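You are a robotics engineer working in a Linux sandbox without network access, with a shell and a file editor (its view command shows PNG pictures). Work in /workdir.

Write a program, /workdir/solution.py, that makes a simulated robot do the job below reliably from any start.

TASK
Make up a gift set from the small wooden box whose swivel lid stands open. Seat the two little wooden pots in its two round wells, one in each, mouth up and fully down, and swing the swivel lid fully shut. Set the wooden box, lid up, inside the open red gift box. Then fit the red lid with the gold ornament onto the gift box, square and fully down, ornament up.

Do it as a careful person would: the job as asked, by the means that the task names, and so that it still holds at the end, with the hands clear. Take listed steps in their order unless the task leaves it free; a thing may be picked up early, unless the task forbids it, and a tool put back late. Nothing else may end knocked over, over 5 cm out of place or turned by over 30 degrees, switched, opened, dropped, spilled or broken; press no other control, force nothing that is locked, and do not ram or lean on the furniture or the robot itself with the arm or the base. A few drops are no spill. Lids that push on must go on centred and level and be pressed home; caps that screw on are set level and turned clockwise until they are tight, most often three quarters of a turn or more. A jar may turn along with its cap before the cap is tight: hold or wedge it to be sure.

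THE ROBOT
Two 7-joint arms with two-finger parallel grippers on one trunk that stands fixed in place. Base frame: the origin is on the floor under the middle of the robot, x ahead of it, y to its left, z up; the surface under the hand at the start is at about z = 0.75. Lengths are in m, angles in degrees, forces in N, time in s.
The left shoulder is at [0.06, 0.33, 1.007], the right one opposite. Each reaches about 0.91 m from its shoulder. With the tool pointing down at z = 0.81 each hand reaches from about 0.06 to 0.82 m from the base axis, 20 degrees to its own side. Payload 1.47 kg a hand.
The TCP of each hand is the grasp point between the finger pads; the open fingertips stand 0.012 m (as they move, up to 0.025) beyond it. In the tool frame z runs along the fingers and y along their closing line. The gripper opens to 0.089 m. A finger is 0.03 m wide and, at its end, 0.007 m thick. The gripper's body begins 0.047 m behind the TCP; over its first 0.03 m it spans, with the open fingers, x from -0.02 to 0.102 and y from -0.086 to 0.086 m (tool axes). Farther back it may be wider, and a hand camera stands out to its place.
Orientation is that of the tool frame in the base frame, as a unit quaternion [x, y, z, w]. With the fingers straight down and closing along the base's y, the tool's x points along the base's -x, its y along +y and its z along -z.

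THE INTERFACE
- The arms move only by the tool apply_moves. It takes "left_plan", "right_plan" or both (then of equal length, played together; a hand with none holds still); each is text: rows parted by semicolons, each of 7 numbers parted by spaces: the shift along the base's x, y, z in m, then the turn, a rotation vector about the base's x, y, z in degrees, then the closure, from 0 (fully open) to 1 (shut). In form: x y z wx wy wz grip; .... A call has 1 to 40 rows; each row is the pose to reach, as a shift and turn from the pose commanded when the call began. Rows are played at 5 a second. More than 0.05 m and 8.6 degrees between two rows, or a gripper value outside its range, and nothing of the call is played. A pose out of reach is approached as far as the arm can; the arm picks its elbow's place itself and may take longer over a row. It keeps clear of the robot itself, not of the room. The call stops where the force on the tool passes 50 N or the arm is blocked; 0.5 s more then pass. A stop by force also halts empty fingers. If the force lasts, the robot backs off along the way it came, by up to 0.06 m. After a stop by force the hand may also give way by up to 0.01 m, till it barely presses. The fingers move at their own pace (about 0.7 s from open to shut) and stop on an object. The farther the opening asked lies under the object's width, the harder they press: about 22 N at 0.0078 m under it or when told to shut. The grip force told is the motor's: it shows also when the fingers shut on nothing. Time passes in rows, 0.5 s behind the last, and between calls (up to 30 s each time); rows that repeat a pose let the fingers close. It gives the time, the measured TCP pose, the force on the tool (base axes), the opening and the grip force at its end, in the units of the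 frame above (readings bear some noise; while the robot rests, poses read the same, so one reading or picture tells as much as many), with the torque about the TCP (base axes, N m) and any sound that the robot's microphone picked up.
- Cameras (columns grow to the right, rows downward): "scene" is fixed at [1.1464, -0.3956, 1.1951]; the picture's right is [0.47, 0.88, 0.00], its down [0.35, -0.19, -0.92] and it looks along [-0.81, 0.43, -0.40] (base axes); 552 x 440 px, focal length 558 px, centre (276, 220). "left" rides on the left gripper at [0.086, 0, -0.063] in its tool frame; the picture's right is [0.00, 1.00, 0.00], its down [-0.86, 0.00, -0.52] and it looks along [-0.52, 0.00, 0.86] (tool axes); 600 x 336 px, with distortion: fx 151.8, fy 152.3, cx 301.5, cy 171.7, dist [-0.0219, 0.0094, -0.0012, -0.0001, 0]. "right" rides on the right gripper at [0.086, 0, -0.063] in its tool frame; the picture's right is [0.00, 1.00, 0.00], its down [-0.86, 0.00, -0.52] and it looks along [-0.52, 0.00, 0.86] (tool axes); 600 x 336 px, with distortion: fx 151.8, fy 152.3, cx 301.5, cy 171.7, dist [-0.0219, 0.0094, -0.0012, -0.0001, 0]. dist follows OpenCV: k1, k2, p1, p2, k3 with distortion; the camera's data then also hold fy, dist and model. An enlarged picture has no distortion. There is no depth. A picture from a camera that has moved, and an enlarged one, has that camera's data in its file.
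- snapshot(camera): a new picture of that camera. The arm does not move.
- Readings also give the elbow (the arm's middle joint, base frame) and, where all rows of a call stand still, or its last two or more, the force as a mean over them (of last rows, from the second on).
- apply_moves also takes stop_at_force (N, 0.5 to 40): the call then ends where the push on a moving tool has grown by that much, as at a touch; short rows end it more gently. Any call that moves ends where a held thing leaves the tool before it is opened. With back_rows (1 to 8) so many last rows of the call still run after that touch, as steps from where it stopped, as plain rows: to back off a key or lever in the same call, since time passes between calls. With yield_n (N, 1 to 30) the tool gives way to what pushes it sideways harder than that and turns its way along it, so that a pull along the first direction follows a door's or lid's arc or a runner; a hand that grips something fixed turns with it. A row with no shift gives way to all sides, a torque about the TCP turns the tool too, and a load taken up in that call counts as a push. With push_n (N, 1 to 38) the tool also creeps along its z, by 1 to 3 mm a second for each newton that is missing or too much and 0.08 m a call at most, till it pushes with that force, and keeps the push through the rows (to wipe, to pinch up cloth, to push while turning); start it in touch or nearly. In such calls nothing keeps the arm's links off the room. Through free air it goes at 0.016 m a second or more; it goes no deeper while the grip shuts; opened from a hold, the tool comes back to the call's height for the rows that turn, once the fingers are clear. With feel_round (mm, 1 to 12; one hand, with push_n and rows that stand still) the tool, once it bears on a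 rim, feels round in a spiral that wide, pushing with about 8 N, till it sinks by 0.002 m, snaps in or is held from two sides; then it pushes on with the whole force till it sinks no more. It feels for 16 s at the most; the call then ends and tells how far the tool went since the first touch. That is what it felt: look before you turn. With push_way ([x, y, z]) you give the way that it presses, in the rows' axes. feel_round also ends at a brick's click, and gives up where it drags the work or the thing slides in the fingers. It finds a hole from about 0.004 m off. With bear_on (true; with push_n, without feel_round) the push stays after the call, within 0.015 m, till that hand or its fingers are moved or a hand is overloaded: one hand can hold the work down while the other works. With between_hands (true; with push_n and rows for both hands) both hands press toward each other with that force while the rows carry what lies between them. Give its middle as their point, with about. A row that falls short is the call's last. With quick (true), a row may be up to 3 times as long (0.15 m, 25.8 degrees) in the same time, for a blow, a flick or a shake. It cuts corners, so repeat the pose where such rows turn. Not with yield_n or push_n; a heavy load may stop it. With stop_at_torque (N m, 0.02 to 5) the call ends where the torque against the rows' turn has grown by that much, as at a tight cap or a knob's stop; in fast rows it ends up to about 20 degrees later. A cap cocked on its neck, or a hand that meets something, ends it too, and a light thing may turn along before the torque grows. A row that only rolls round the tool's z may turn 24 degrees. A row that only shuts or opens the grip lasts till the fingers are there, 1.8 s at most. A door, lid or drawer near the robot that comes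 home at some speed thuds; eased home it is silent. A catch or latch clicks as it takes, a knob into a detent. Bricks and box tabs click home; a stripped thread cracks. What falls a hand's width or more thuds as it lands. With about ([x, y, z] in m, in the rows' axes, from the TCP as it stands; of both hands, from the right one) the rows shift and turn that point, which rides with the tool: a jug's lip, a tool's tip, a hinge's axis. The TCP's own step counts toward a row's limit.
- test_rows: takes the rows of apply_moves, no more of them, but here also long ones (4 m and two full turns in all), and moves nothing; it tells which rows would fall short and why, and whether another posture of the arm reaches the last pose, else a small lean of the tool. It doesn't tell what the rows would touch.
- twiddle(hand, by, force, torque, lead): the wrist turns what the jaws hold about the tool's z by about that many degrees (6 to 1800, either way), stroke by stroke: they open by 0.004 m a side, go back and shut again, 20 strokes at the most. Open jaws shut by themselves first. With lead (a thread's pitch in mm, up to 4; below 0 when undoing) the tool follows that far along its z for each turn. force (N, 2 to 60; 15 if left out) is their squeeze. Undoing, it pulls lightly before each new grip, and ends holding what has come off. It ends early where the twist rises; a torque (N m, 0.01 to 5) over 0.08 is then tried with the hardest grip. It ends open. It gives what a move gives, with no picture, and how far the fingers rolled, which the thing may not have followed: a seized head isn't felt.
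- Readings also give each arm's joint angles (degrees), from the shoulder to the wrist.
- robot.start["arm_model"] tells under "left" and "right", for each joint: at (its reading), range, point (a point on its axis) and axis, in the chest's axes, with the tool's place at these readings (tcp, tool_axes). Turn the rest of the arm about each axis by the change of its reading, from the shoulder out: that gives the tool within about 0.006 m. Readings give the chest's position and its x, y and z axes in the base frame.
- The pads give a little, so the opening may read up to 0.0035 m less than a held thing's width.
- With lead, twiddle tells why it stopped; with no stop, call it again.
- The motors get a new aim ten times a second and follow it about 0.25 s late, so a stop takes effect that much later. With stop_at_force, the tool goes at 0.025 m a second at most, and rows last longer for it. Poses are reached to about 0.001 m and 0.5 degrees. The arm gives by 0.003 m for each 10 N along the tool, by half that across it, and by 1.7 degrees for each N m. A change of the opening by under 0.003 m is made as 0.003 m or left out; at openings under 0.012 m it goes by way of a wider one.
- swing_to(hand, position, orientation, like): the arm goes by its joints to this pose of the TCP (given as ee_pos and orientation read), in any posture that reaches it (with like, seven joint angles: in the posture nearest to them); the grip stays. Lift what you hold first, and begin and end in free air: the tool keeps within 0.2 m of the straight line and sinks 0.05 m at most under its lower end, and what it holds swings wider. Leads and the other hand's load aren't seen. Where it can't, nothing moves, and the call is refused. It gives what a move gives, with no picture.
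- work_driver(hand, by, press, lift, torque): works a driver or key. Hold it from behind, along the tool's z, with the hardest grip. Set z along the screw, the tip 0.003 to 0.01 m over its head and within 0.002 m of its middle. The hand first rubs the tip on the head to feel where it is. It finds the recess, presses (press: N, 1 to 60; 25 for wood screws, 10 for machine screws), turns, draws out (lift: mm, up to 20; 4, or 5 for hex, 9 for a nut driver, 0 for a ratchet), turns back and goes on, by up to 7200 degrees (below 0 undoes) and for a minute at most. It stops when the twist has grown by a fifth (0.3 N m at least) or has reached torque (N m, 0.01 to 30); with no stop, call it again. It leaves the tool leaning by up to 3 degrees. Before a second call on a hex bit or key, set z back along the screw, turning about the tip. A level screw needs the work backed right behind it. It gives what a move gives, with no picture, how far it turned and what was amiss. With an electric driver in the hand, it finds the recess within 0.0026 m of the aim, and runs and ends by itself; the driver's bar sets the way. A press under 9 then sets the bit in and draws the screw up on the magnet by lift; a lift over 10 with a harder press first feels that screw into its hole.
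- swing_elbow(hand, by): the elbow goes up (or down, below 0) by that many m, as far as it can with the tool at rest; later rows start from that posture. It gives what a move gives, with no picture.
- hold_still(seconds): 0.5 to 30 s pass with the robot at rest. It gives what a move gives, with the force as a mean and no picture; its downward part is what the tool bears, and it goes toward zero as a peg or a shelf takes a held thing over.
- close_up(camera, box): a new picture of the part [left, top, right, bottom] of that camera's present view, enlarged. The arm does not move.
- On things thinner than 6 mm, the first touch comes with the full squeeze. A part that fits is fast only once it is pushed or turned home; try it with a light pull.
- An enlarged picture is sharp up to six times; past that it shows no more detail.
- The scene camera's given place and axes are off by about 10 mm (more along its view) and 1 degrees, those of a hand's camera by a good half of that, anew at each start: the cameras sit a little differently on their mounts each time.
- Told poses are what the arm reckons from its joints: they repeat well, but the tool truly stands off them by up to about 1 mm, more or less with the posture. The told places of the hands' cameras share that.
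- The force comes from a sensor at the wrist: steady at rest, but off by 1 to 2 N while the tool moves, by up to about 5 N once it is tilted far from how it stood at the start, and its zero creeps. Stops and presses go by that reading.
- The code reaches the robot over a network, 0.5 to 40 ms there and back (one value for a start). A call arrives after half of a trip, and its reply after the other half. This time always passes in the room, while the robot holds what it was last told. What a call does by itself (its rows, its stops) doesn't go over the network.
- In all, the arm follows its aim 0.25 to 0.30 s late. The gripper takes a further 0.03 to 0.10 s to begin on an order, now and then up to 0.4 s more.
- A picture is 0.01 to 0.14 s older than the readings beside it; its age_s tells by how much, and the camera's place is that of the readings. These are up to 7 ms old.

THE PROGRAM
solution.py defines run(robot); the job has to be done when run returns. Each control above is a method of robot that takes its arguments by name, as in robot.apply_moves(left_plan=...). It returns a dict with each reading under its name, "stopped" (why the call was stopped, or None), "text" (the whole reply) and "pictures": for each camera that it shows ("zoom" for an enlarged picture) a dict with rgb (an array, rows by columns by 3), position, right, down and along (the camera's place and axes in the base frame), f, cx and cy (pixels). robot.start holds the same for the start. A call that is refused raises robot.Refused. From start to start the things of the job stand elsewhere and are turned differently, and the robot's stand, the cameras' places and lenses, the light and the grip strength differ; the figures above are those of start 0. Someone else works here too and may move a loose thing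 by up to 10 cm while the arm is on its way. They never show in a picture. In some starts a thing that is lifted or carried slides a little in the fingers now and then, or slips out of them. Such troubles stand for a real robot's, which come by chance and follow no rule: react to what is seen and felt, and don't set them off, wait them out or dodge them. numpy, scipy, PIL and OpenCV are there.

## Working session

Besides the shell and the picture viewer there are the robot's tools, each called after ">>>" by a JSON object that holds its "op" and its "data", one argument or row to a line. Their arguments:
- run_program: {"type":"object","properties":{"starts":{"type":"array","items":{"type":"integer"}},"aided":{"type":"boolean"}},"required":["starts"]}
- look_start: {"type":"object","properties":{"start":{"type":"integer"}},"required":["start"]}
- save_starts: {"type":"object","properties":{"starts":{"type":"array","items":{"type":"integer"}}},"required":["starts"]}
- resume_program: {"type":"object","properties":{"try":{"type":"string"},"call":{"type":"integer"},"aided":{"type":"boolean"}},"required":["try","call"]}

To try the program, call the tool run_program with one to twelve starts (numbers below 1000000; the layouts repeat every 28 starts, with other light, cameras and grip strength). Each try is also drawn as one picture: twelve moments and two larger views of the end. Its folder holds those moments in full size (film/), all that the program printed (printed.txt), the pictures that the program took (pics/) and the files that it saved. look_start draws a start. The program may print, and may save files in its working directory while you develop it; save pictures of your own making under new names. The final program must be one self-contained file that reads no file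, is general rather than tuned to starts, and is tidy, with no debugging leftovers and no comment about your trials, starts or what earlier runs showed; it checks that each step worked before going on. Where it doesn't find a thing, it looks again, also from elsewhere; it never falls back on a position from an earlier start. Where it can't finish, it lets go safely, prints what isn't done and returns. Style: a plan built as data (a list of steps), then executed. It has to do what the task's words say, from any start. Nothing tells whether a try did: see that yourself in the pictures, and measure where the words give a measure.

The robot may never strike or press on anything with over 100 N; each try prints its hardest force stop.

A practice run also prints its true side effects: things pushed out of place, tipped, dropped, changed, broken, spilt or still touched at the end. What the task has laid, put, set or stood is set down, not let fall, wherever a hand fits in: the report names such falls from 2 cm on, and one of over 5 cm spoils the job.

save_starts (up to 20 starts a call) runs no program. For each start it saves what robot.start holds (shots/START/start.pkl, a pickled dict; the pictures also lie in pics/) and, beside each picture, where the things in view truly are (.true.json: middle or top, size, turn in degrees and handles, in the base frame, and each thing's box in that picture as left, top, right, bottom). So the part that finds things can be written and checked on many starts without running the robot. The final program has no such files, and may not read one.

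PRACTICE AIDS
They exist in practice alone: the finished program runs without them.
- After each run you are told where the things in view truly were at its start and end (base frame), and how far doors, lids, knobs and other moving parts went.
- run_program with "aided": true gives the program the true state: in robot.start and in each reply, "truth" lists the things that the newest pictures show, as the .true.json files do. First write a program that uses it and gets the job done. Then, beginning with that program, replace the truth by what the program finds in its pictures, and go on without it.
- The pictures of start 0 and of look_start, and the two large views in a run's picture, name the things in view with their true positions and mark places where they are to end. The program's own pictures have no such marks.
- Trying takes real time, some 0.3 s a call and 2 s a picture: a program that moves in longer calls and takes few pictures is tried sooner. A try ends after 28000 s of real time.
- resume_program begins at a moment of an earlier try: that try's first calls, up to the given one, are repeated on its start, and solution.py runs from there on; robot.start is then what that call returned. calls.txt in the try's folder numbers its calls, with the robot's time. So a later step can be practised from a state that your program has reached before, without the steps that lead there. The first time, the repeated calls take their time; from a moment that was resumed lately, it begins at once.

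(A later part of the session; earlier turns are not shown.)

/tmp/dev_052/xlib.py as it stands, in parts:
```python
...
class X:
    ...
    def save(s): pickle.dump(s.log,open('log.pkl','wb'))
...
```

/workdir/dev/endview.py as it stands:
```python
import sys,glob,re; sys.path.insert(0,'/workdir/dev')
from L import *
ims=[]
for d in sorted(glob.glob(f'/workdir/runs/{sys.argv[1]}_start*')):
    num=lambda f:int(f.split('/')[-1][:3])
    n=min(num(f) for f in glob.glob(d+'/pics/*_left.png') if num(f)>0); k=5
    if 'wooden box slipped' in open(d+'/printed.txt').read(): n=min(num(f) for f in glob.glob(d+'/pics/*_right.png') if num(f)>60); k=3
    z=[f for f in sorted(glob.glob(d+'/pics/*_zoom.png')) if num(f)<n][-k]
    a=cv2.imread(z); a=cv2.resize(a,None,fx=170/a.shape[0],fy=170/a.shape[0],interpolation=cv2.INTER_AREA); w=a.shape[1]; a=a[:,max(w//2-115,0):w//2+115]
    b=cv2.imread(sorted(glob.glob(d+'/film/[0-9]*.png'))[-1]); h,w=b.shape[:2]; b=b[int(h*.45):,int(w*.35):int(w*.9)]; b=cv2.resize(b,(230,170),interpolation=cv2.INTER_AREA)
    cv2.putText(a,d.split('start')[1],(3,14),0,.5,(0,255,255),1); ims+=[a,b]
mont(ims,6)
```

View /workdir/dev/m.png

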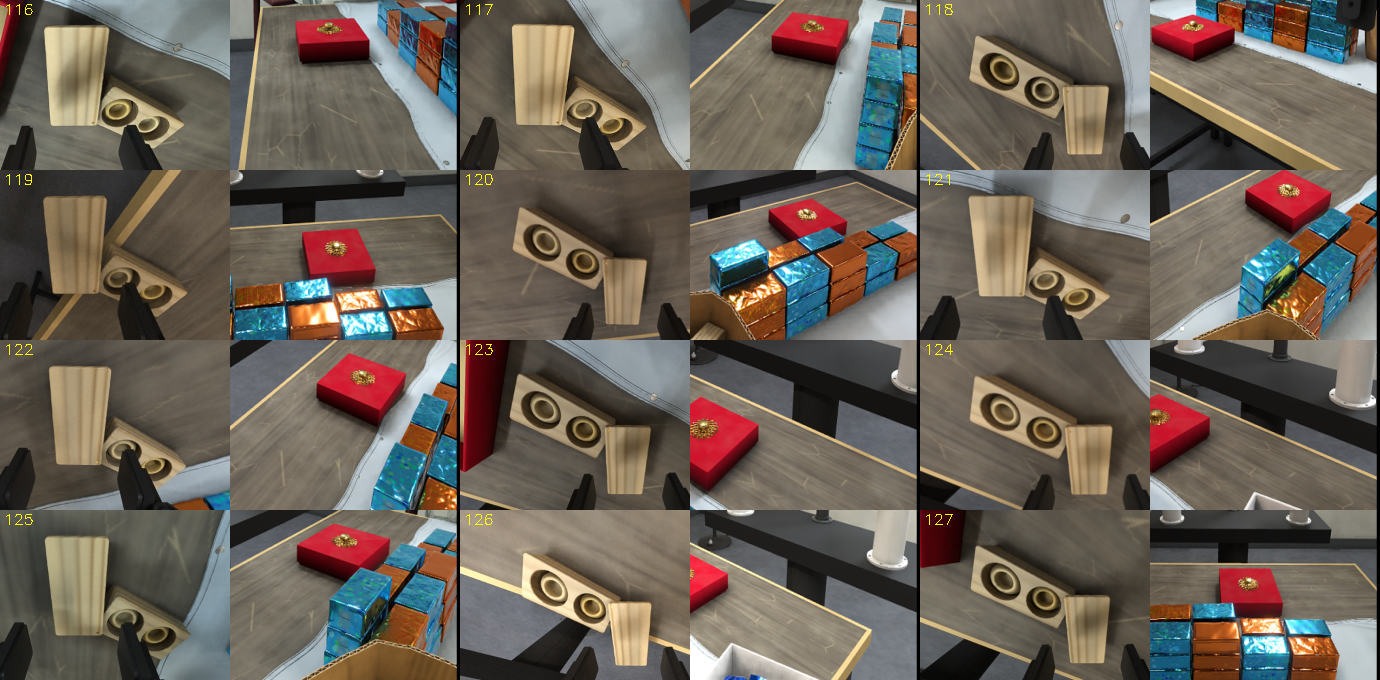

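>>> {"op": "run_program", "data": {
  "starts": [128,129,130,131,132,133,134,135,136,137,138,139]
}}

```text
start 128: the program ran to its end; ended at 217 s after 142 calls; force stops 0; side effects: none; picture: runs/062_start128/film.png
truly, at the start (base frame, m): wooden pot middle [0.655, -0.479, 0.758], turned -166.0 degrees; pin end well top [0.52, -0.351, 0.752], turned -23.0 degrees; wooden pot middle [0.659, -0.291, 0.758], turned 111.0 degrees; free end well top [0.562, -0.369, 0.752], turned -23.0 degrees; swivel lid middle [0.468, -0.318, 0.78], turned to 120.0 degrees (shut 0.0, open 135.0); filled wooden box middle [0.541, -0.36, 0.763], turned -23.0 degrees; red gift box top [0.62, -0.02, 0.753], turned 90.0 degrees; red gift box lid middle [0.578, 0.237, 0.777], turned 78.0 degrees; red gift box middle [0.62, -0.02, 0.77], turned 90.0 degrees; wrapped parcel middle [0.81, -0.015, 0.801], turned 91.0 degrees; wrapped parcel middle [0.813, 0.092, 0.801], turned 89.0 degrees; wrapped parcel middle [0.806, -0.131, 0.834], turned 92.0 degrees; wrapped parcel middle [0.81, -0.017, 0.767], turned 90.0 degrees; wrapped parcel middle [0.811, 0.09, 0.767], turned 89.0 degrees; wrapped parcel middle [0.816, -0.337, 0.868], turned 93.0 degrees; wrapped parcel middle [0.806, -0.13, 0.801], turned 92.0 degrees
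truly, at the end (base frame, m): pin end well top [0.62, -0.041, 0.756], turned 90.0 degrees; free end well top [0.62, 0.005, 0.756], turned 90.0 degrees; swivel lid middle [0.62, -0.018, 0.784], turned to 0.1 degrees (shut 0.0, open 135.0); filled wooden box middle [0.62, -0.018, 0.767], turned 90.0 degrees; red gift box top [0.62, -0.02, 0.753], turned 90.0 degrees; red gift box lid middle [0.619, -0.02, 0.783], turned 90.0 degrees; cut sheet of wrapping foil middle [0.53, -0.8, 0.75], its own corners [[0.624, -0.875, 0.751], [0.616, -0.715, 0.751], [0.436, -0.725, 0.75], [0.445, -0.884, 0.75]], 100% lying open
truly, parts that move: swivel lid turns from 0 (shut) to 135 (open) degrees: 120 at the start, -0 to 120.9 on the way, 0.1 at the end; swivel lid turns from 0 (shut) to 135 (open) degrees: 120 at the start, 120 to 120 on the way, 120 at the end; swivel lid turns from 0 (shut) to 135 (open) degrees: 0 at the start, 0 to 0 on the way, 0 at the end
The gift set is made up.

start 129: the program ran to its end; ended at 208 s after 133 calls; force stops 0; side effects: none; picture: runs/062_start129/film.png
truly, at the start (base frame, m): wooden pot middle [0.439, -0.024, 0.758], turned 77.0 degrees; pin end well top [0.528, -0.387, 0.752], turned 8.0 degrees; wooden pot middle [0.448, -0.132, 0.758], turned -94.0 degrees; free end well top [0.573, -0.381, 0.752], turned 8.0 degrees; swivel lid middle [0.466, -0.386, 0.78], turned to 120.0 degrees (shut 0.0, open 135.0); filled wooden box middle [0.55, -0.384, 0.763], turned 8.0 degrees; red gift box top [0.57, 0.03, 0.753], turned 90.0 degrees; red gift box lid middle [0.558, 0.379, 0.777], turned 36.0 degrees; red gift box middle [0.57, 0.03, 0.77], turned 90.0 degrees; wrapped parcel middle [0.756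, -0.081, 0.834], turned 92.0 degrees; wrapped parcel middle [0.76, 0.035, 0.801], turned 91.0 degrees; wrapped parcel middle [0.756, -0.08, 0.801], turned 92.0 degrees; wrapped parcel middle [0.766, -0.287, 0.868], turned 93.0 degrees; wrapped parcel middle [0.763, 0.142, 0.801], turned 89.0 degrees; wrapped parcel middle [0.76, 0.033, 0.767], turned 90.0 degrees; wrapped parcel middle [0.765, -0.288, 0.834], turned 93.0 degrees
truly, at the end (base frame, m): pin end well top [0.57, 0.007, 0.756], turned 90.0 degrees; free end well top [0.57, 0.052, 0.756], turned 90.0 degrees; swivel lid middle [0.57, 0.03, 0.784], turned to 0.0 degrees (shut 0.0, open 135.0); filled wooden box middle [0.57, 0.03, 0.767], turned 90.0 degrees; red gift box top [0.57, 0.03, 0.753], turned 90.0 degrees; red gift box lid middle [0.569, 0.03, 0.783], turned 90.0 degrees; cut sheet of wrapping foil middle [0.48, -0.75, 0.75], its own corners [[0.574, -0.825, 0.751], [0.566, -0.665, 0.751], [0.386, -0.675, 0.75], [0.395, -0.834, 0.75]], 100% lying open
truly, parts that move: swivel lid turns from 0 (shut) to 135 (open) degrees: 120 at the start, -0 to 120.4 on the way, 0 at the end; swivel lid turns from 0 (shut) to 135 (open) degrees: 120 at the start, 120 to 120 on the way, 120 at the end; swivel lid turns from 0 (shut) to 135 (open) degrees: 0 at the start, 0 to 0 on the way, 0 at the end
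The gift set is made up.

start 130: the program ran to its end; ended at 227 s after 144 calls; force stops 0; side effects: none; picture: runs/062_start130/film.png
truly, at the start (base frame, m): wooden pot middle [0.642, -0.273, 0.758], turned -162.0 degrees; pin end well top [0.522, -0.225, 0.752], turned -43.0 degrees; wooden pot middle [0.54, -0.135, 0.758], turned -61.0 degrees; free end well top [0.555, -0.256, 0.752], turned -43.0 degrees; swivel lid middle [0.484, -0.176, 0.78], turned to 120.0 degrees (shut 0.0, open 135.0); filled wooden box middle [0.538, -0.241, 0.763], turned -43.0 degrees; red gift box top [0.62, 0.08, 0.753], turned 90.0 degrees; red gift box lid middle [0.545, 0.378, 0.777], turned 169.0 degrees; red gift box middle [0.62, 0.08, 0.77], turned 90.0 degrees; wrapped parcel middle [0.816, -0.237, 0.868], turned 93.0 degrees; wrapped parcel middle [0.815, -0.238, 0.834], turned 93.0 degrees; wrapped parcel middle [0.813, -0.238, 0.801], turned 92.0 degrees; wrapped parcel middle [0.811, -0.238, 0.767], turned 93.0 degrees; wrapped parcel middle [0.809, -0.134, 0.834], turned 92.0 degrees; cut sheet of wrapping foil middle [0.53, -0.7, 0.75], its own corners [[0.624, -0.775, 0.751], [0.616, -0.615, 0.751], [0.436, -0.625, 0.75], [0.445, -0.784, 0.75]], 100% lying open; swivel lid middle [0.874, -0.48, 0.866], turned to 0.0 degrees (shut 0.0, open 135.0)
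truly, at the end (base frame, m): free end well top [0.619, 0.057, 0.756], turned -90.0 degrees; red gift box top [0.62, 0.08, 0.753], turned 90.0 degrees; red gift box lid middle [0.619, 0.08, 0.783], turned 90.0 degrees; cut sheet of wrapping foil middle [0.53, -0.7, 0.75], its own corners [[0.624, -0.775, 0.751], [0.616, -0.615, 0.751], [0.436, -0.625, 0.75], [0.445, -0.784, 0.75]], 100% lying open
truly, parts that move: swivel lid turns from 0 (shut) to 135 (open) degrees: 120 at the start, 120 to 120 on the way, 120 at the end; swivel lid turns from 0 (shut) to 135 (open) degrees: 0 at the start, 0 to 0 on the way, 0 at the end; swivel lid turns from 0 (shut) to 135 (open) degrees: 120 at the start, -0 to 121.1 on the way, 0.1 at the end
The gift set is made up.

start 131: the program ran to its end; ended at 256 s after 155 calls; force stops 0; side effects: none; picture: runs/062_start131/film.png
truly, at the start (base frame, m): wooden pot middle [0.416, -0.016, 0.758], turned -41.0 degrees; pin end well top [0.4, -0.122, 0.752], turned -56.0 degrees; wooden pot middle [0.617, -0.217, 0.758], turned 61.0 degrees; free end well top [0.426, -0.16, 0.752], turned -56.0 degrees; swivel lid middle [0.375, -0.066, 0.78], turned to 120.0 degrees (shut 0.0, open 135.0); filled wooden box middle [0.413, -0.141, 0.763], turned -56.0 degrees; red gift box top [0.57, 0.08, 0.753], turned 90.0 degrees; red gift box lid middle [0.477, 0.36, 0.777], turned 16.0 degrees; red gift box middle [0.57, 0.08, 0.77], turned 90.0 degrees; wrapped parcel middle [0.766, -0.237, 0.868], turned 93.0 degrees; wrapped parcel middle [0.759, -0.134, 0.834], turned 92.0 degrees; wrapped parcel middle [0.765, -0.238, 0.834], turned 93.0 degrees; wrapped parcel middle [0.759, -0.133, 0.801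], turned 91.0 degrees; wrapped parcel middle [0.756, -0.031, 0.834], turned 92.0 degrees; wrapped parcel middle [0.763, -0.238, 0.801], turned 92.0 degrees; wrapped parcel middle [0.757, -0.133, 0.767], turned 92.0 degrees
truly, at the end (base frame, m): pin end well top [0.57, 0.103, 0.756], turned -90.0 degrees; free end well top [0.571, 0.057, 0.756], turned -90.0 degrees; swivel lid middle [0.57, 0.08, 0.784], turned to 0.0 degrees (shut 0.0, open 135.0); filled wooden box middle [0.57, 0.08, 0.767], turned -90.0 degrees; red gift box top [0.57, 0.08, 0.753], turned 90.0 degrees; red gift box lid middle [0.569, 0.08, 0.783], turned -90.0 degrees; cut sheet of wrapping foil middle [0.48, -0.7, 0.75], its own corners [[0.574, -0.775, 0.751], [0.566, -0.615, 0.751], [0.386, -0.625, 0.75], [0.395, -0.784, 0.75]], 100% lying open
truly, parts that move: swivel lid turns from 0 (shut) to 135 (open) degrees: 120 at the start, -0 to 120.2 on the way, 0 at the end; swivel lid turns from 0 (shut) to 135 (open) degrees: 120 at the start, 120 to 120 on the way, 120 at the end; swivel lid turns from 0 (shut) to 135 (open) degrees: 0 at the start, 0 to 0 on the way, 0 at the end; swivel lid turns from 0 (shut) to 135 (open) degrees: -0 at the start, -0 to -0 on the way, -0 at the end
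The gift set is made up.

start 132: the program ran to its end; ended at 203 s after 135 calls; force stops 0; side effects: none; picture: runs/062_start132/film.png
truly, at the start (base frame, m): wooden pot middle [0.509, -0.39, 0.758], turned 121.0 degrees; pin end well top [0.464, -0.132, 0.752], turned -101.0 degrees; wooden pot middle [0.597, -0.268, 0.758], turned 108.0 degrees; free end well top [0.455, -0.177, 0.752], turned -101.0 degrees; swivel lid middle [0.485, -0.074, 0.78], turned to 120.0 degrees (shut 0.0, open 135.0); filled wooden box middle [0.459, -0.155, 0.763], turned -101.0 degrees; red gift box top [0.57, 0.08, 0.753], turned 90.0 degrees; red gift box lid middle [0.476, 0.333, 0.777], turned 41.0 degrees; red gift box middle [0.57, 0.08, 0.77], turned 90.0 degrees; wrapped parcel middle [0.766, -0.237, 0.868], turned 93.0 degrees; wrapped parcel middle [0.765, -0.238, 0.834], turned 93.0 degrees; wrapped parcel middle [0.763, -0.238, 0.801], turned 92.0 degrees; wrapped parcel middle [0.759, -0.134, 0.834], turned 92.0 degrees; wrapped parcel middle [0.761, -0.238, 0.767], turned 93.0 degrees; wrapped parcel middle [0.759, -0.133, 0.801], turned 91.0 degrees
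truly, at the end (base frame, m): pin end well top [0.57, 0.103, 0.756], turned -90.0 degrees; free end well top [0.57, 0.057, 0.756], turned -90.0 degrees; swivel lid middle [0.57, 0.08, 0.784], turned to 0.2 degrees (shut 0.0, open 135.0); filled wooden box middle [0.57, 0.08, 0.767], turned -90.0 degrees; red gift box top [0.57, 0.08, 0.753], turned 90.0 degrees; red gift box lid middle [0.57, 0.08, 0.783], turned 90.0 degrees; cut sheet of wrapping foil middle [0.48, -0.7, 0.75], its own corners [[0.574, -0.775, 0.751], [0.566, -0.615, 0.751], [0.386, -0.625, 0.75], [0.395, -0.784, 0.75]], 100% lying open
truly, parts that move: swivel lid turns from 0 (shut) to 135 (open) degrees: 120 at the start, 0 to 120.3 on the way, 0.2 at the end; swivel lid turns from 0 (shut) to 135 (open) degrees: 120 at the start, 120 to 120 on the way, 120 at the end; swivel lid turns from 0 (shut) to 135 (open) degrees: 0 at the start, 0 to 0 on the way, 0 at the end; swivel lid turns from 0 (shut) to 135 (open) degrees: -0 at the start, -0 to -0 on the way, -0 at the end
The gift set is made up.

start 133: the program ran to its end; ended at 349 s after 192 calls; force stops 0; side effects: none; picture: runs/062_start133/film.png
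truly, at the start (base frame, m): wooden pot middle [0.43, -0.163, 0.758], turned 159.0 degrees; pin end well top [0.516, -0.368, 0.752], turned -37.0 degrees; wooden pot middle [0.513, -0.107, 0.758], turned -24.0 degrees; free end well top [0.552, -0.396, 0.752], turned -37.0 degrees; swivel lid middle [0.473, -0.323, 0.78], turned to 120.0 degrees (shut 0.0, open 135.0); filled wooden box middle [0.534, -0.382, 0.763], turned -37.0 degrees; red gift box top [0.57, 0.03, 0.753], turned 90.0 degrees; red gift box lid middle [0.543, 0.243, 0.777], turned -89.0 degrees; red gift box middle [0.57, 0.03, 0.77], turned 90.0 degrees; wrapped parcel middle [0.766, -0.288, 0.868], turned 93.0 degrees; wrapped parcel middle [0.756, -0.081, 0.834], turned 92.0 degrees; wrapped parcel middle [0.765, -0.288, 0.834], turned 93.0 degrees; wrapped parcel middle [0.76, 0.034, 0.801], turned 90.0 degrees; wrapped parcel middle [0.755, -0.08, 0.801], turned 92.0 degrees; wrapped parcel middle [0.763, -0.288, 0.801], turned 92.0 degrees; wrapped parcel middle [0.76, 0.033, 0.767], turned 90.0 degrees
truly, at the end (base frame, m): pin end well top [0.571, 0.007, 0.756], turned 90.0 degrees; free end well top [0.571, 0.053, 0.756], turned 90.0 degrees; swivel lid middle [0.571, 0.03, 0.784], turned to 0.0 degrees (shut 0.0, open 135.0); filled wooden box middle [0.571, 0.03, 0.767], turned 90.0 degrees; red gift box top [0.57, 0.03, 0.753], turned 90.0 degrees; red gift box lid middle [0.57, 0.03, 0.783], turned -90.0 degrees; cut sheet of wrapping foil middle [0.48, -0.75, 0.75], its own corners [[0.574, -0.825, 0.751], [0.566, -0.665, 0.751], [0.386, -0.675, 0.75], [0.394, -0.835, 0.75]], 100% lying open
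truly, parts that move: swivel lid turns from 0 (shut) to 135 (open) degrees: 120 at the start, 0 to 120.4 on the way, 0 at the end; swivel lid turns from 0 (shut) to 135 (open) degrees: 120 at the start, 120 to 120 on the way, 120 at the end; swivel lid turns from 0 (shut) to 135 (open) degrees: 0 at the start, 0 to 0 on the way, 0 at the end; swivel lid turns from 0 (shut) to 135 (open) degrees: 1.1 at the start, 1.1 to 1.1 on the way, 1.1 at the end
seat a pot in the other well: the fingers did not close on the pot
set the wooden box in the gift box: the wooden box slipped out of the fingers
The gift set is made up.

start 134: the program ran to its end; ended at 654 s after 326 calls; force stops 0; side effects: none; picture: runs/062_start134/film.png
truly, at the start (base frame, m): wooden pot middle [0.482, -0.181, 0.758], turned 32.0 degrees; pin end well top [0.602, -0.276, 0.752], turned 136.0 degrees; wooden pot middle [0.451, -0.258, 0.758], turned -129.0 degrees; free end well top [0.57, -0.244, 0.752], turned 136.0 degrees; swivel lid middle [0.639, -0.325, 0.78], turned to 120.0 degrees (shut 0.0, open 135.0); filled wooden box middle [0.586, -0.26, 0.763], turned 136.0 degrees; red gift box top [0.62, 0.03, 0.753], turned 90.0 degrees; red gift box lid middle [0.539, 0.356, 0.777], turned 45.0 degrees; red gift box middle [0.62, 0.03, 0.77], turned 90.0 degrees; wrapped parcel middle [0.816, -0.287, 0.868], turned 93.0 degrees; wrapped parcel middle [0.815, -0.288, 0.834], turned 93.0 degrees; wrapped parcel middle [0.813, -0.288, 0.801], turned 92.0 degrees; wrapped parcel middle [0.81, -0.184, 0.834], turned 92.0 degrees
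truly, at the end (base frame, m): pin end well top [0.621, 0.008, 0.756], turned 90.0 degrees; red gift box top [0.621, 0.03, 0.753], turned 90.0 degrees; red gift box lid middle [0.621, 0.031, 0.783], turned 90.0 degrees; cut sheet of wrapping foil middle [0.53, -0.75, 0.75], its own corners [[0.624, -0.825, 0.751], [0.616, -0.665, 0.751], [0.436, -0.675, 0.75], [0.445, -0.834, 0.75]], 100% lying open
truly, parts that move: swivel lid turns from 0 (shut) to 135 (open) degrees: 120 at the start, -0 to 120.1 on the way, 0 at the end; swivel lid turns from 0 (shut) to 135 (open) degrees: 120 at the start, 120 to 120.1 on the way, 120.1 at the end; swivel lid turns from 0 (shut) to 135 (open) degrees: 0 at the start, 0 to 0 on the way, 0 at the end; swivel lid turns from 0 (shut) to 135 (open) degrees: -0 at the start, -0 to -0 on the way, -0 at the end; swivel lid turns from 0 (shut) to 135 (open) degrees: 0 at the start, 0 to 0 on the way, 0 at the end; swivel lid turns from 0 (shut) to 135 (open) degrees: -0 at the start, -0 to -0 on the way, -0 at the end; swivel lid turns from 0 (shut) to 135 (open) degrees: -0 at the start, -0 to -0 on the way, -0 at the end
seat a pot in the well by the pin: the pot does not stand mouth up on the floor of its well
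seat a pot in the well by the pin: a pot lies askew or mouth down in its well
The gift set is made up.

start 135: the program ran to its end; ended at 206 s after 134 calls; force stops 0; side effects: none; picture: runs/062_start135/film.png
truly, at the start (base frame, m): wooden pot middle [0.479, -0.021, 0.758], turned -4.0 degrees; pin end well top [0.478, -0.323, 0.752], turned 35.0 degrees; wooden pot middle [0.52, -0.159, 0.758], turned -33.0 degrees; free end well top [0.516, -0.297, 0.752], turned 35.0 degrees; swivel lid middle [0.423, -0.35, 0.78], turned to 120.0 degrees (shut 0.0, open 135.0); filled wooden box middle [0.497, -0.31, 0.763], turned 35.0 degrees; red gift box top [0.62, 0.03, 0.753], turned 90.0 degrees; red gift box lid middle [0.549, 0.36, 0.777], turned 84.0 degrees; red gift box middle [0.62, 0.03, 0.77], turned 90.0 degrees; wrapped parcel middle [0.81, 0.035, 0.801], turned 91.0 degrees; wrapped parcel middle [0.806, -0.081, 0.834], turned 92.0 degrees; wrapped parcel middle [0.813, 0.142, 0.801], turned 89.0 degrees; wrapped parcel middle [0.806, -0.08, 0.801], turned 92.0 degrees; wrapped parcel middle [0.81, 0.033, 0.767], turned 90.0 degrees; wrapped parcel middle [0.811, 0.14, 0.767], turned 89.0 degrees; wrapped parcel middle [0.816, -0.287, 0.868], turned 93.0 degrees
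truly, at the end (base frame, m): pin end well top [0.621, 0.007, 0.756], turned 90.0 degrees; free end well top [0.621, 0.053, 0.756], turned 90.0 degrees; swivel lid middle [0.621, 0.03, 0.784], turned to 0.0 degrees (shut 0.0, open 135.0); filled wooden box middle [0.621, 0.03, 0.767], turned 90.0 degrees; red gift box top [0.62, 0.03, 0.753], turned 90.0 degrees; red gift box lid middle [0.62, 0.031, 0.783], turned 90.0 degrees; cut sheet of wrapping foil middle [0.53, -0.75, 0.75], its own corners [[0.624, -0.825, 0.751], [0.616, -0.665, 0.751], [0.436, -0.675, 0.75], [0.445, -0.834, 0.75]], 100% lying open
truly, parts that move: swivel lid turns from 0 (shut) to 135 (open) degrees: 120 at the start, 0 to 120 on the way, 0 at the end; swivel lid turns from 0 (shut) to 135 (open) degrees: 120 at the start, 120 to 120 on the way, 120 at the end; swivel lid turns from 0 (shut) to 135 (open) degrees: 0 at the start, 0 to 0 on the way, 0 at the end
The gift set is made up.

start 136: the program ran to its end; ended at 298 s after 181 calls; force stops 0; side effects: none; picture: runs/062_start136/film.png
truly, at the start (base frame, m): wooden pot middle [0.503, -0.317, 0.758], turned 54.0 degrees; pin end well top [0.547, -0.234, 0.752], turned 9.0 degrees; wooden pot middle [0.408, -0.248, 0.758], turned 80.0 degrees; free end well top [0.592, -0.227, 0.752], turned 9.0 degrees; swivel lid middle [0.485, -0.234, 0.78], turned to 120.0 degrees (shut 0.0, open 135.0); filled wooden box middle [0.569, -0.231, 0.763], turned 9.0 degrees; red gift box top [0.57, 0.03, 0.753], turned 90.0 degrees; red gift box lid middle [0.575, 0.327, 0.777], turned 96.0 degrees; red gift box middle [0.57, 0.03, 0.77], turned 90.0 degrees; wrapped parcel middle [0.766, -0.287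, 0.868], turned 93.0 degrees; wrapped parcel middle [0.756, -0.081, 0.834], turned 92.0 degrees; wrapped parcel middle [0.76, 0.035, 0.801], turned 91.0 degrees; wrapped parcel middle [0.765, -0.288, 0.834], turned 93.0 degrees; wrapped parcel middle [0.76, -0.184, 0.834], turned 92.0 degrees; wrapped parcel middle [0.763, 0.142, 0.801], turned 89.0 degrees; wrapped parcel middle [0.756, -0.08, 0.801], turned 92.0 degrees
truly, at the end (base frame, m): pin end well top [0.571, 0.008, 0.756], turned 90.0 degrees; free end well top [0.571, 0.054, 0.756], turned 90.0 degrees; swivel lid middle [0.571, 0.031, 0.784], turned to 0.0 degrees (shut 0.0, open 135.0); filled wooden box middle [0.571, 0.031, 0.767], turned 90.0 degrees; red gift box top [0.57, 0.03, 0.753], turned 90.0 degrees; red gift box lid middle [0.571, 0.03, 0.783], turned 90.0 degrees; cut sheet of wrapping foil middle [0.48, -0.75, 0.75], its own corners [[0.574, -0.825, 0.751], [0.566, -0.665, 0.751], [0.386, -0.675, 0.75], [0.395, -0.834, 0.75]], 100% lying open
truly, parts that move: swivel lid turns from 0 (shut) to 135 (open) degrees: 120 at the start, -0 to 120.4 on the way, 0 at the end; swivel lid turns from 0 (shut) to 135 (open) degrees: 120 at the start, 120 to 120 on the way, 120 at the end; swivel lid turns from 0 (shut) to 135 (open) degrees: 0 at the start, 0 to 0 on the way, 0 at the end
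seat a pot in the other well: the fingers did not close on the pot
The gift set is made up.

start 137: the program ran to its end; ended at 235 s after 145 calls; force stops 0; side effects: none; picture: runs/062_start137/film.png
truly, at the start (base frame, m): wooden pot middle [0.582, -0.393, 0.758], turned -149.0 degrees; pin end well top [0.56, -0.21, 0.752], turned 131.0 degrees; wooden pot middle [0.516, -0.302, 0.758], turned -43.0 degrees; free end well top [0.53, -0.176, 0.752], turned 131.0 degrees; swivel lid middle [0.593, -0.263, 0.78], turned to 120.0 degrees (shut 0.0, open 135.0); filled wooden box middle [0.545, -0.193, 0.763], turned 131.0 degrees; red gift box top [0.62, -0.02, 0.753], turned 90.0 degrees; red gift box lid middle [0.543, 0.18, 0.777], turned 168.0 degrees; red gift box middle [0.62, -0.02, 0.77], turned 90.0 degrees; wrapped parcel middle [0.81, -0.015, 0.801], turned 91.0 degrees; wrapped parcel middle [0.806, -0.131, 0.834], turned 92.0 degrees; wrapped parcel middle [0.813, 0.092, 0.801], turned 89.0 degrees; wrapped parcel middle [0.816, -0.337, 0.868], turned 93.0 degrees; wrapped parcel middle [0.806, -0.13, 0.801], turned 92.0 degrees; wrapped parcel middle [0.81, -0.017, 0.767], turned 90.0 degrees; wrapped parcel middle [0.811, 0.09, 0.767], turned 89.0 degrees
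truly, at the end (base frame, m): pin end well top [0.621, -0.043, 0.756], turned 90.0 degrees; free end well top [0.621, 0.003, 0.756], turned 90.0 degrees; swivel lid middle [0.621, -0.02, 0.784], turned to 0.0 degrees (shut 0.0, open 135.0); filled wooden box middle [0.621, -0.02, 0.767], turned 90.0 degrees; red gift box top [0.62, -0.02, 0.753], turned 90.0 degrees; red gift box lid middle [0.621, -0.019, 0.783], turned 90.0 degrees; cut sheet of wrapping foil middle [0.53, -0.8, 0.75], its own corners [[0.624, -0.875, 0.751], [0.616, -0.715, 0.751], [0.436, -0.725, 0.75], [0.445, -0.884, 0.75]], 100% lying open
truly, parts that move: swivel lid turns from 0 (shut) to 135 (open) degrees: 120 at the start, -0 to 120 on the way, 0 at the end
fit the red lid on the gift box: the fingers did not close on the red lid
The gift set is made up.

start 138: the program ran to its end; ended at 284 s after 171 calls; force stops 0; side effects: none; picture: runs/062_start138/film.png
truly, at the start (base frame, m): wooden pot middle [0.722, -0.414, 0.758], turned 106.0 degrees; pin end well top [0.576, -0.336, 0.752], turned 43.0 degrees; wooden pot middle [0.537, -0.008, 0.758], turned 124.0 degrees; free end well top [0.61, -0.305, 0.752], turned 43.0 degrees; swivel lid middle [0.525, -0.37, 0.78], turned to 120.0 degrees (shut 0.0, open 135.0); filled wooden box middle [0.593, -0.321, 0.763], turned 43.0 degrees; red gift box top [0.67, 0.03, 0.753], turned 90.0 degrees; red gift box lid middle [0.612, 0.326, 0.777], turned 112.0 degrees; cut sheet of wrapping foil middle [0.58, -0.75, 0.75], its own corners [[0.674, -0.825, 0.751], [0.666, -0.665, 0.751], [0.486, -0.675, 0.75], [0.495, -0.834, 0.75]], 100% lying open; red gift box middle [0.67, 0.03, 0.77], turned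 90.0 degrees
truly, at the end (base frame, m): pin end well top [0.669, 0.009, 0.756], turned 90.0 degrees; free end well top [0.669, 0.055, 0.756], turned 90.0 degrees; swivel lid middle [0.669, 0.032, 0.784], turned to 0.1 degrees (shut 0.0, open 135.0); filled wooden box middle [0.669, 0.032, 0.767], turned 90.0 degrees; red gift box top [0.67, 0.03, 0.753], turned 90.0 degrees; red gift box lid middle [0.671, 0.03, 0.783], turned 90.0 degrees; cut sheet of wrapping foil middle [0.58, -0.75, 0.75], its own corners [[0.674, -0.825, 0.751], [0.666, -0.665, 0.751], [0.486, -0.675, 0.75], [0.495, -0.834, 0.75]], 100% lying open
truly, parts that move: swivel lid turns from 0 (shut) to 135 (open) degrees: 120 at the start, -0 to 120 on the way, 0.1 at the end; swivel lid turns from 0 (shut) to 135 (open) degrees: 120 at the start, 120 to 120 on the way, 120 at the end; swivel lid turns from 0 (shut) to 135 (open) degrees: 0 at the start, 0 to 0 on the way, 0 at the end
seat a pot in the other well: the fingers did not close on the pot
The gift set is made up.

start 139: the program ran to its end; ended at 225 s after 152 calls; force stops 0; side effects: none; picture: runs/062_start139/film.png
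truly, at the start (base frame, m): wooden pot middle [0.582, -0.39, 0.758], turned -145.0 degrees; pin end well top [0.627, -0.174, 0.752], turned -118.0 degrees; wooden pot middle [0.457, -0.062, 0.758], turned 114.0 degrees; free end well top [0.605, -0.214, 0.752], turned -118.0 degrees; swivel lid middle [0.664, -0.124, 0.78], turned to 120.0 degrees (shut 0.0, open 135.0); filled wooden box middle [0.616, -0.194, 0.763], turned -118.0 degrees; red gift box top [0.57, 0.03, 0.753], turned 90.0 degrees; red gift box lid middle [0.504, 0.304, 0.777], turned 66.0 degrees; red gift box middle [0.57, 0.03, 0.77], turned 90.0 degrees; wrapped parcel middle [0.766, -0.287, 0.868], turned 93.0 degrees; wrapped parcel middle [0.765, -0.288, 0.834], turned 93.0 degrees; wrapped parcel middle [0.76, -0.184, 0.834], turned 92.0 degrees; wrapped parcel middle [0.763, -0.288, 0.801], turned 92.0 degrees; wrapped parcel middle [0.759, -0.183, 0.801], turned 91.0 degrees; wrapped parcel middle [0.756, -0.081, 0.834], turned 92.0 degrees; wrapped parcel middle [0.761, -0.288, 0.767], turned 93.0 degrees
truly, at the end (base frame, m): pin end well top [0.57, 0.053, 0.756], turned -90.0 degrees; free end well top [0.57, 0.007, 0.756], turned -90.0 degrees; swivel lid middle [0.57, 0.03, 0.784], turned to 0.0 degrees (shut 0.0, open 135.0); filled wooden box middle [0.57, 0.03, 0.767], turned -90.0 degrees; red gift box top [0.57, 0.03, 0.753], turned 90.0 degrees; red gift box lid middle [0.57, 0.031, 0.783], turned 90.0 degrees; cut sheet of wrapping foil middle [0.48, -0.75, 0.75], its own corners [[0.574, -0.825, 0.751], [0.566, -0.665, 0.751], [0.386, -0.675, 0.75], [0.395, -0.834, 0.75]], 100% lying open
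truly, parts that move: swivel lid turns from 0 (shut) to 135 (open) degrees: 120 at the start, -0 to 120.1 on the way, 0 at the end; swivel lid turns from 0 (shut) to 135 (open) degrees: 120 at the start, 120 to 120 on the way, 120 at the end; swivel lid turns from 0 (shut) to 135 (open) degrees: 0 at the start, 0 to 0 on the way, 0 at the end; swivel lid turns from 0 (shut) to 135 (open) degrees: 120.1 at the start, 120.1 to 120.1 on the way, 120.1 at the end
The gift set is made up.
```

```bash
cd /workdir; cmp solution.py /tmp/final_061.py && echo same; python3 dev/endview.py 062; ls runs/062_start134; cat runs/062_start134/printed.txt | head -80; ls runs/062_start134/pics | grep -v json | tr '\n' ' '
```

```text
same
calls.txt
film
film.png
pics
printed.txt
solution.py
seat a pot in the well by the pin: the pot does not stand mouth up on the floor of its well
seat a pot in the well by the pin: a pot lies askew or mouth down in its well
The gift set is made up.
000_left.png 000_right.png 000_scene.png 004_right.png 006_right.png 008_right.png 011_zoom.png 013_zoom.png 015_zoom.png 018_zoom.png 020_zoom.png 023_right.png 026_right.png 028_right.png 031_zoom.png 040_zoom.png 042_zoom.png 068_zoom.png 073_right.png 076_right.png 078_right.png 081_zoom.png 084_zoom.png 106_zoom.png 114_zoom.png 118_zoom.png 120_zoom.png 123_zoom.png 125_zoom.png 128_right.png 130_right.png 133_right.png 135_zoom.png 138_zoom.png 158_zoom.png 166_zoom.png 170_zoom.png 172_zoom.png 174_zoom.png 177_zoom.png 179_zoom.png 181_zoom.png 184_right.png 186_right.png 188_right.png 191_zoom.png 194_zoom.png 214_zoom.png 221_zoom.png 225_zoom.png 227_zoom.png 229_zoom.png 231_zoom.png 233_zoom.png 236_zoom.png 239_right.png 241_right.png 243_right.png 245_zoom.png 248_zoom.png 261_zoom.png 268_zoom.png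 271_zoom.png 273_zoom.png 281_zoom.png 283_zoom.png 292_zoom.png 294_zoom.png 303_zoom.png 307_zoom.png 313_zoom.png 325_zoom.png 328_left.png 330_left.png 332_zoom.png 334_zoom.png 336_zoom.png 338_zoom.png 340_zoom.png 343_left.png 345_left.png 348_zoom.png 351_zoom.png 352_left.png 355_zoom.png 366_zoom.png 
```

View /workdir/dev/m.png

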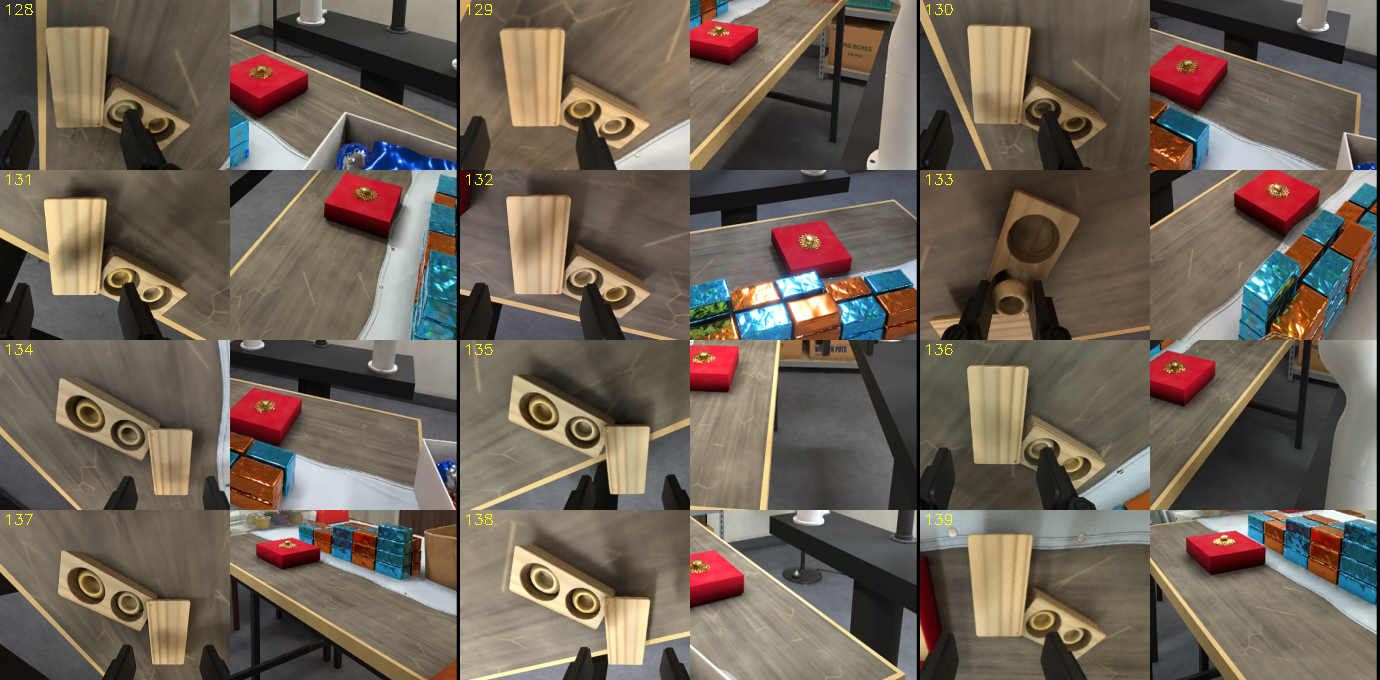

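```bash
cd /workdir; cat > dev/sheet.py <<'E'
import sys,glob,os
from PIL import Image,ImageDraw
d=sys.argv[1]; lo,hi=int(sys.argv[2]),int(sys.argv[3]); out=sys.argv[4]
fs=[f for f in sorted(glob.glob(d+'/pics/*_zoom.png')) if lo<=int(os.path.basename(f)[:3])<=hi]
W,H=280,200; n=5
im=Image.new('RGB',(W*n,H*((len(fs)+n-1)//n)))
for i,f in enumerate(fs):
    p=Image.open(f).convert('RGB'); p.thumbnail((W,H)); im.paste(p,(W*(i%n),H*(i//n)))
    ImageDraw.Draw(im).text((W*(i%n)+3,H*(i//n)+3),os.path.basename(f)[:3],fill='yellow')
im.save(out)
E
python3 dev/sheet.py runs/062_start134 28 283 dev/m134.png; python3 dev/sheet.py runs/062_start133 40 190 dev/m133.png; cat runs/062_start133/printed.txt; sed -n 78,275p runs/062_start134/calls.txt | cut -c1-170
```

```text
seat a pot in the other well: the fingers did not close on the pot
set the wooden box in the gift box: the wooden box slipped out of the fingers
The gift set is made up.
78 159.0 s apply_moves
79 159.8 s apply_moves
80 161.3 s apply_moves
81 166.6 s apply_moves
82 167.5 s apply_moves
83 169.0 s apply_moves
84 169.9 s apply_moves
85 171.5 s apply_moves
86 171.5 s close_up
87 172.9 s apply_moves
88 174.2 s apply_moves
89 179.5 s apply_moves
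90 181.1 s apply_moves
91 182.4 s apply_moves
92 183.7 s apply_moves
93 183.8 s close_up
94 188.0 s apply_moves
95 190.6 s swing_to
96 190.6 s close_up
97 199.1 s swing_to
98 199.1 s close_up
99 202.3 s swing_to
100 202.3 s close_up
101 205.3 s swing_to
102 205.3 s close_up
103 210.2 s swing_to
104 211.5 s apply_moves
105 211.5 s snapshot
106 212.8 s swing_to
107 212.8 s snapshot
108 214.0 s swing_to
109 214.0 s snapshot
110 222.1 s swing_to
111 222.1 s close_up
112 240.2 s apply_moves
113 240.2 s close_up
114 241.6 s apply_moves
115 242.7 s apply_moves
116 247.6 s apply_moves
117 253.0 s apply_moves
118 253.7 s apply_moves
119 255.2 s apply_moves
120 260.5 s apply_moves
121 261.3 s apply_moves
122 262.7 s apply_moves
123 268.0 s apply_moves
124 268.9 s apply_moves
125 270.4 s apply_moves
126 275.8 s apply_moves
127 276.5 s apply_moves
128 278.0 s apply_moves
129 278.9 s apply_moves
130 280.5 s apply_moves
131 280.5 s close_up
132 281.9 s apply_moves
133 283.0 s apply_moves
134 288.4 s apply_moves
135 289.9 s apply_moves
136 291.1 s apply_moves
137 292.4 s apply_moves
138 292.4 s close_up
139 299.0 s apply_moves
140 300.4 s swing_to
141 300.4 s close_up
142 303.1 s swing_to
143 303.1 s close_up
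144 313.5 s swing_to
145 313.5 s close_up
146 315.7 s swing_to
147 315.7 s close_up
148 318.6 s swing_to
149 318.6 s close_up
150 320.7 s swing_to
151 320.7 s close_up
152 324.9 s swing_to
153 326.1 s apply_moves
154 326.1 s snapshot
155 328.2 s swing_to
156 328.2 s snapshot
157 329.6 s swing_to
158 329.6 s snapshot
159 340.7 s swing_to
160 340.7 s close_up
161 365.2 s apply_moves
162 365.2 s close_up
163 366.6 s apply_moves
164 367.7 s apply_moves
165 372.7 s apply_moves
166 378.0 s apply_moves
167 378.8 s apply_moves
168 380.2 s apply_moves
169 385.6 s apply_moves
170 386.3 s apply_moves
171 387.9 s apply_moves
172 393.3 s apply_moves
173 394.2 s apply_moves
174 395.7 s apply_moves
175 401.0 s apply_moves
176 401.8 s apply_moves
177 404.1 s apply_moves
178 405.2 s apply_moves
179 406.8 s apply_moves
180 406.8 s close_up
181 408.1 s apply_moves
182 409.3 s apply_moves
183 414.6 s apply_moves
184 416.2 s apply_moves
185 417.3 s apply_moves
186 418.7 s apply_moves
187 418.7 s close_up
188 427.9 s apply_moves
189 429.3 s swing_to
190 429.3 s close_up
191 432.0 s swing_to
192 432.0 s close_up
193 446.0 s swing_to
194 446.0 s close_up
195 448.1 s swing_to
196 448.1 s close_up
197 450.3 s swing_to
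198 450.3 s close_up
199 452.4 s swing_to
200 452.4 s close_up
201 456.0 s swing_to
202 458.1 s apply_moves
203 458.2 s snapshot
204 460.4 s swing_to
205 460.4 s snapshot
206 461.7 s swing_to
207 461.7 s snapshot
208 467.2 s swing_to
209 467.2 s close_up
210 478.0 s apply_moves
211 478.0 s close_up
212 479.4 s apply_moves
213 480.8 s apply_moves
214 486.3 s apply_moves
215 491.7 s apply_moves
216 492.5 s apply_moves
217 493.8 s apply_moves
218 499.2 s apply_moves
219 499.9 s apply_moves
220 501.6 s apply_moves
221 502.7 s apply_moves
222 504.3 s apply_moves
223 504.3 s close_up
224 505.8 s apply_moves
225 507.2 s apply_moves
226 512.5 s apply_moves
227 514.1 s apply_moves
228 515.2 s apply_moves
229 516.8 s apply_moves
230 516.8 s close_up
231 520.5 s apply_moves
232 522.3 s swing_to
233 522.3 s close_up
234 524.7 s apply_moves
235 524.8 s close_up
236 528.7 s apply_moves
237 530.2 s apply_moves
238 531.0 s apply_moves
239 532.3 s apply_moves
240 533.7 s apply_moves
241 535.2 s apply_moves
242 535.2 s close_up
243 536.9 s apply_moves
244 536.9 s close_up
245 538.3 s apply_moves
246 539.8 s apply_moves
247 541.0 s apply_moves
248 541.7 s apply_moves
249 542.9 s apply_moves
250 546.4 s apply_moves
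251 547.5 s apply_moves
252 548.9 s apply_moves
253 548.9 s close_up
254 551.5 s apply_moves
255 551.5 s close_up
256 552.3 s apply_moves
257 555.0 s apply_moves
258 556.4 s apply_moves
259 561.5 s apply_moves
260 563.1 s apply_moves
261 564.3 s apply_moves
262 565.4 s apply_moves
263 565.4 s close_up
264 566.4 s apply_moves
265 572.2 s apply_moves
266 573.5 s apply_moves
267 573.5 s close_up
268 577.5 s apply_moves
269 578.9 s apply_moves
270 580.6 s apply_moves
271 582.7 s apply_moves
272 584.5 s apply_moves
273 584.5 s close_up
274 585.4 s apply_moves
275 588.8 s apply_moves
```

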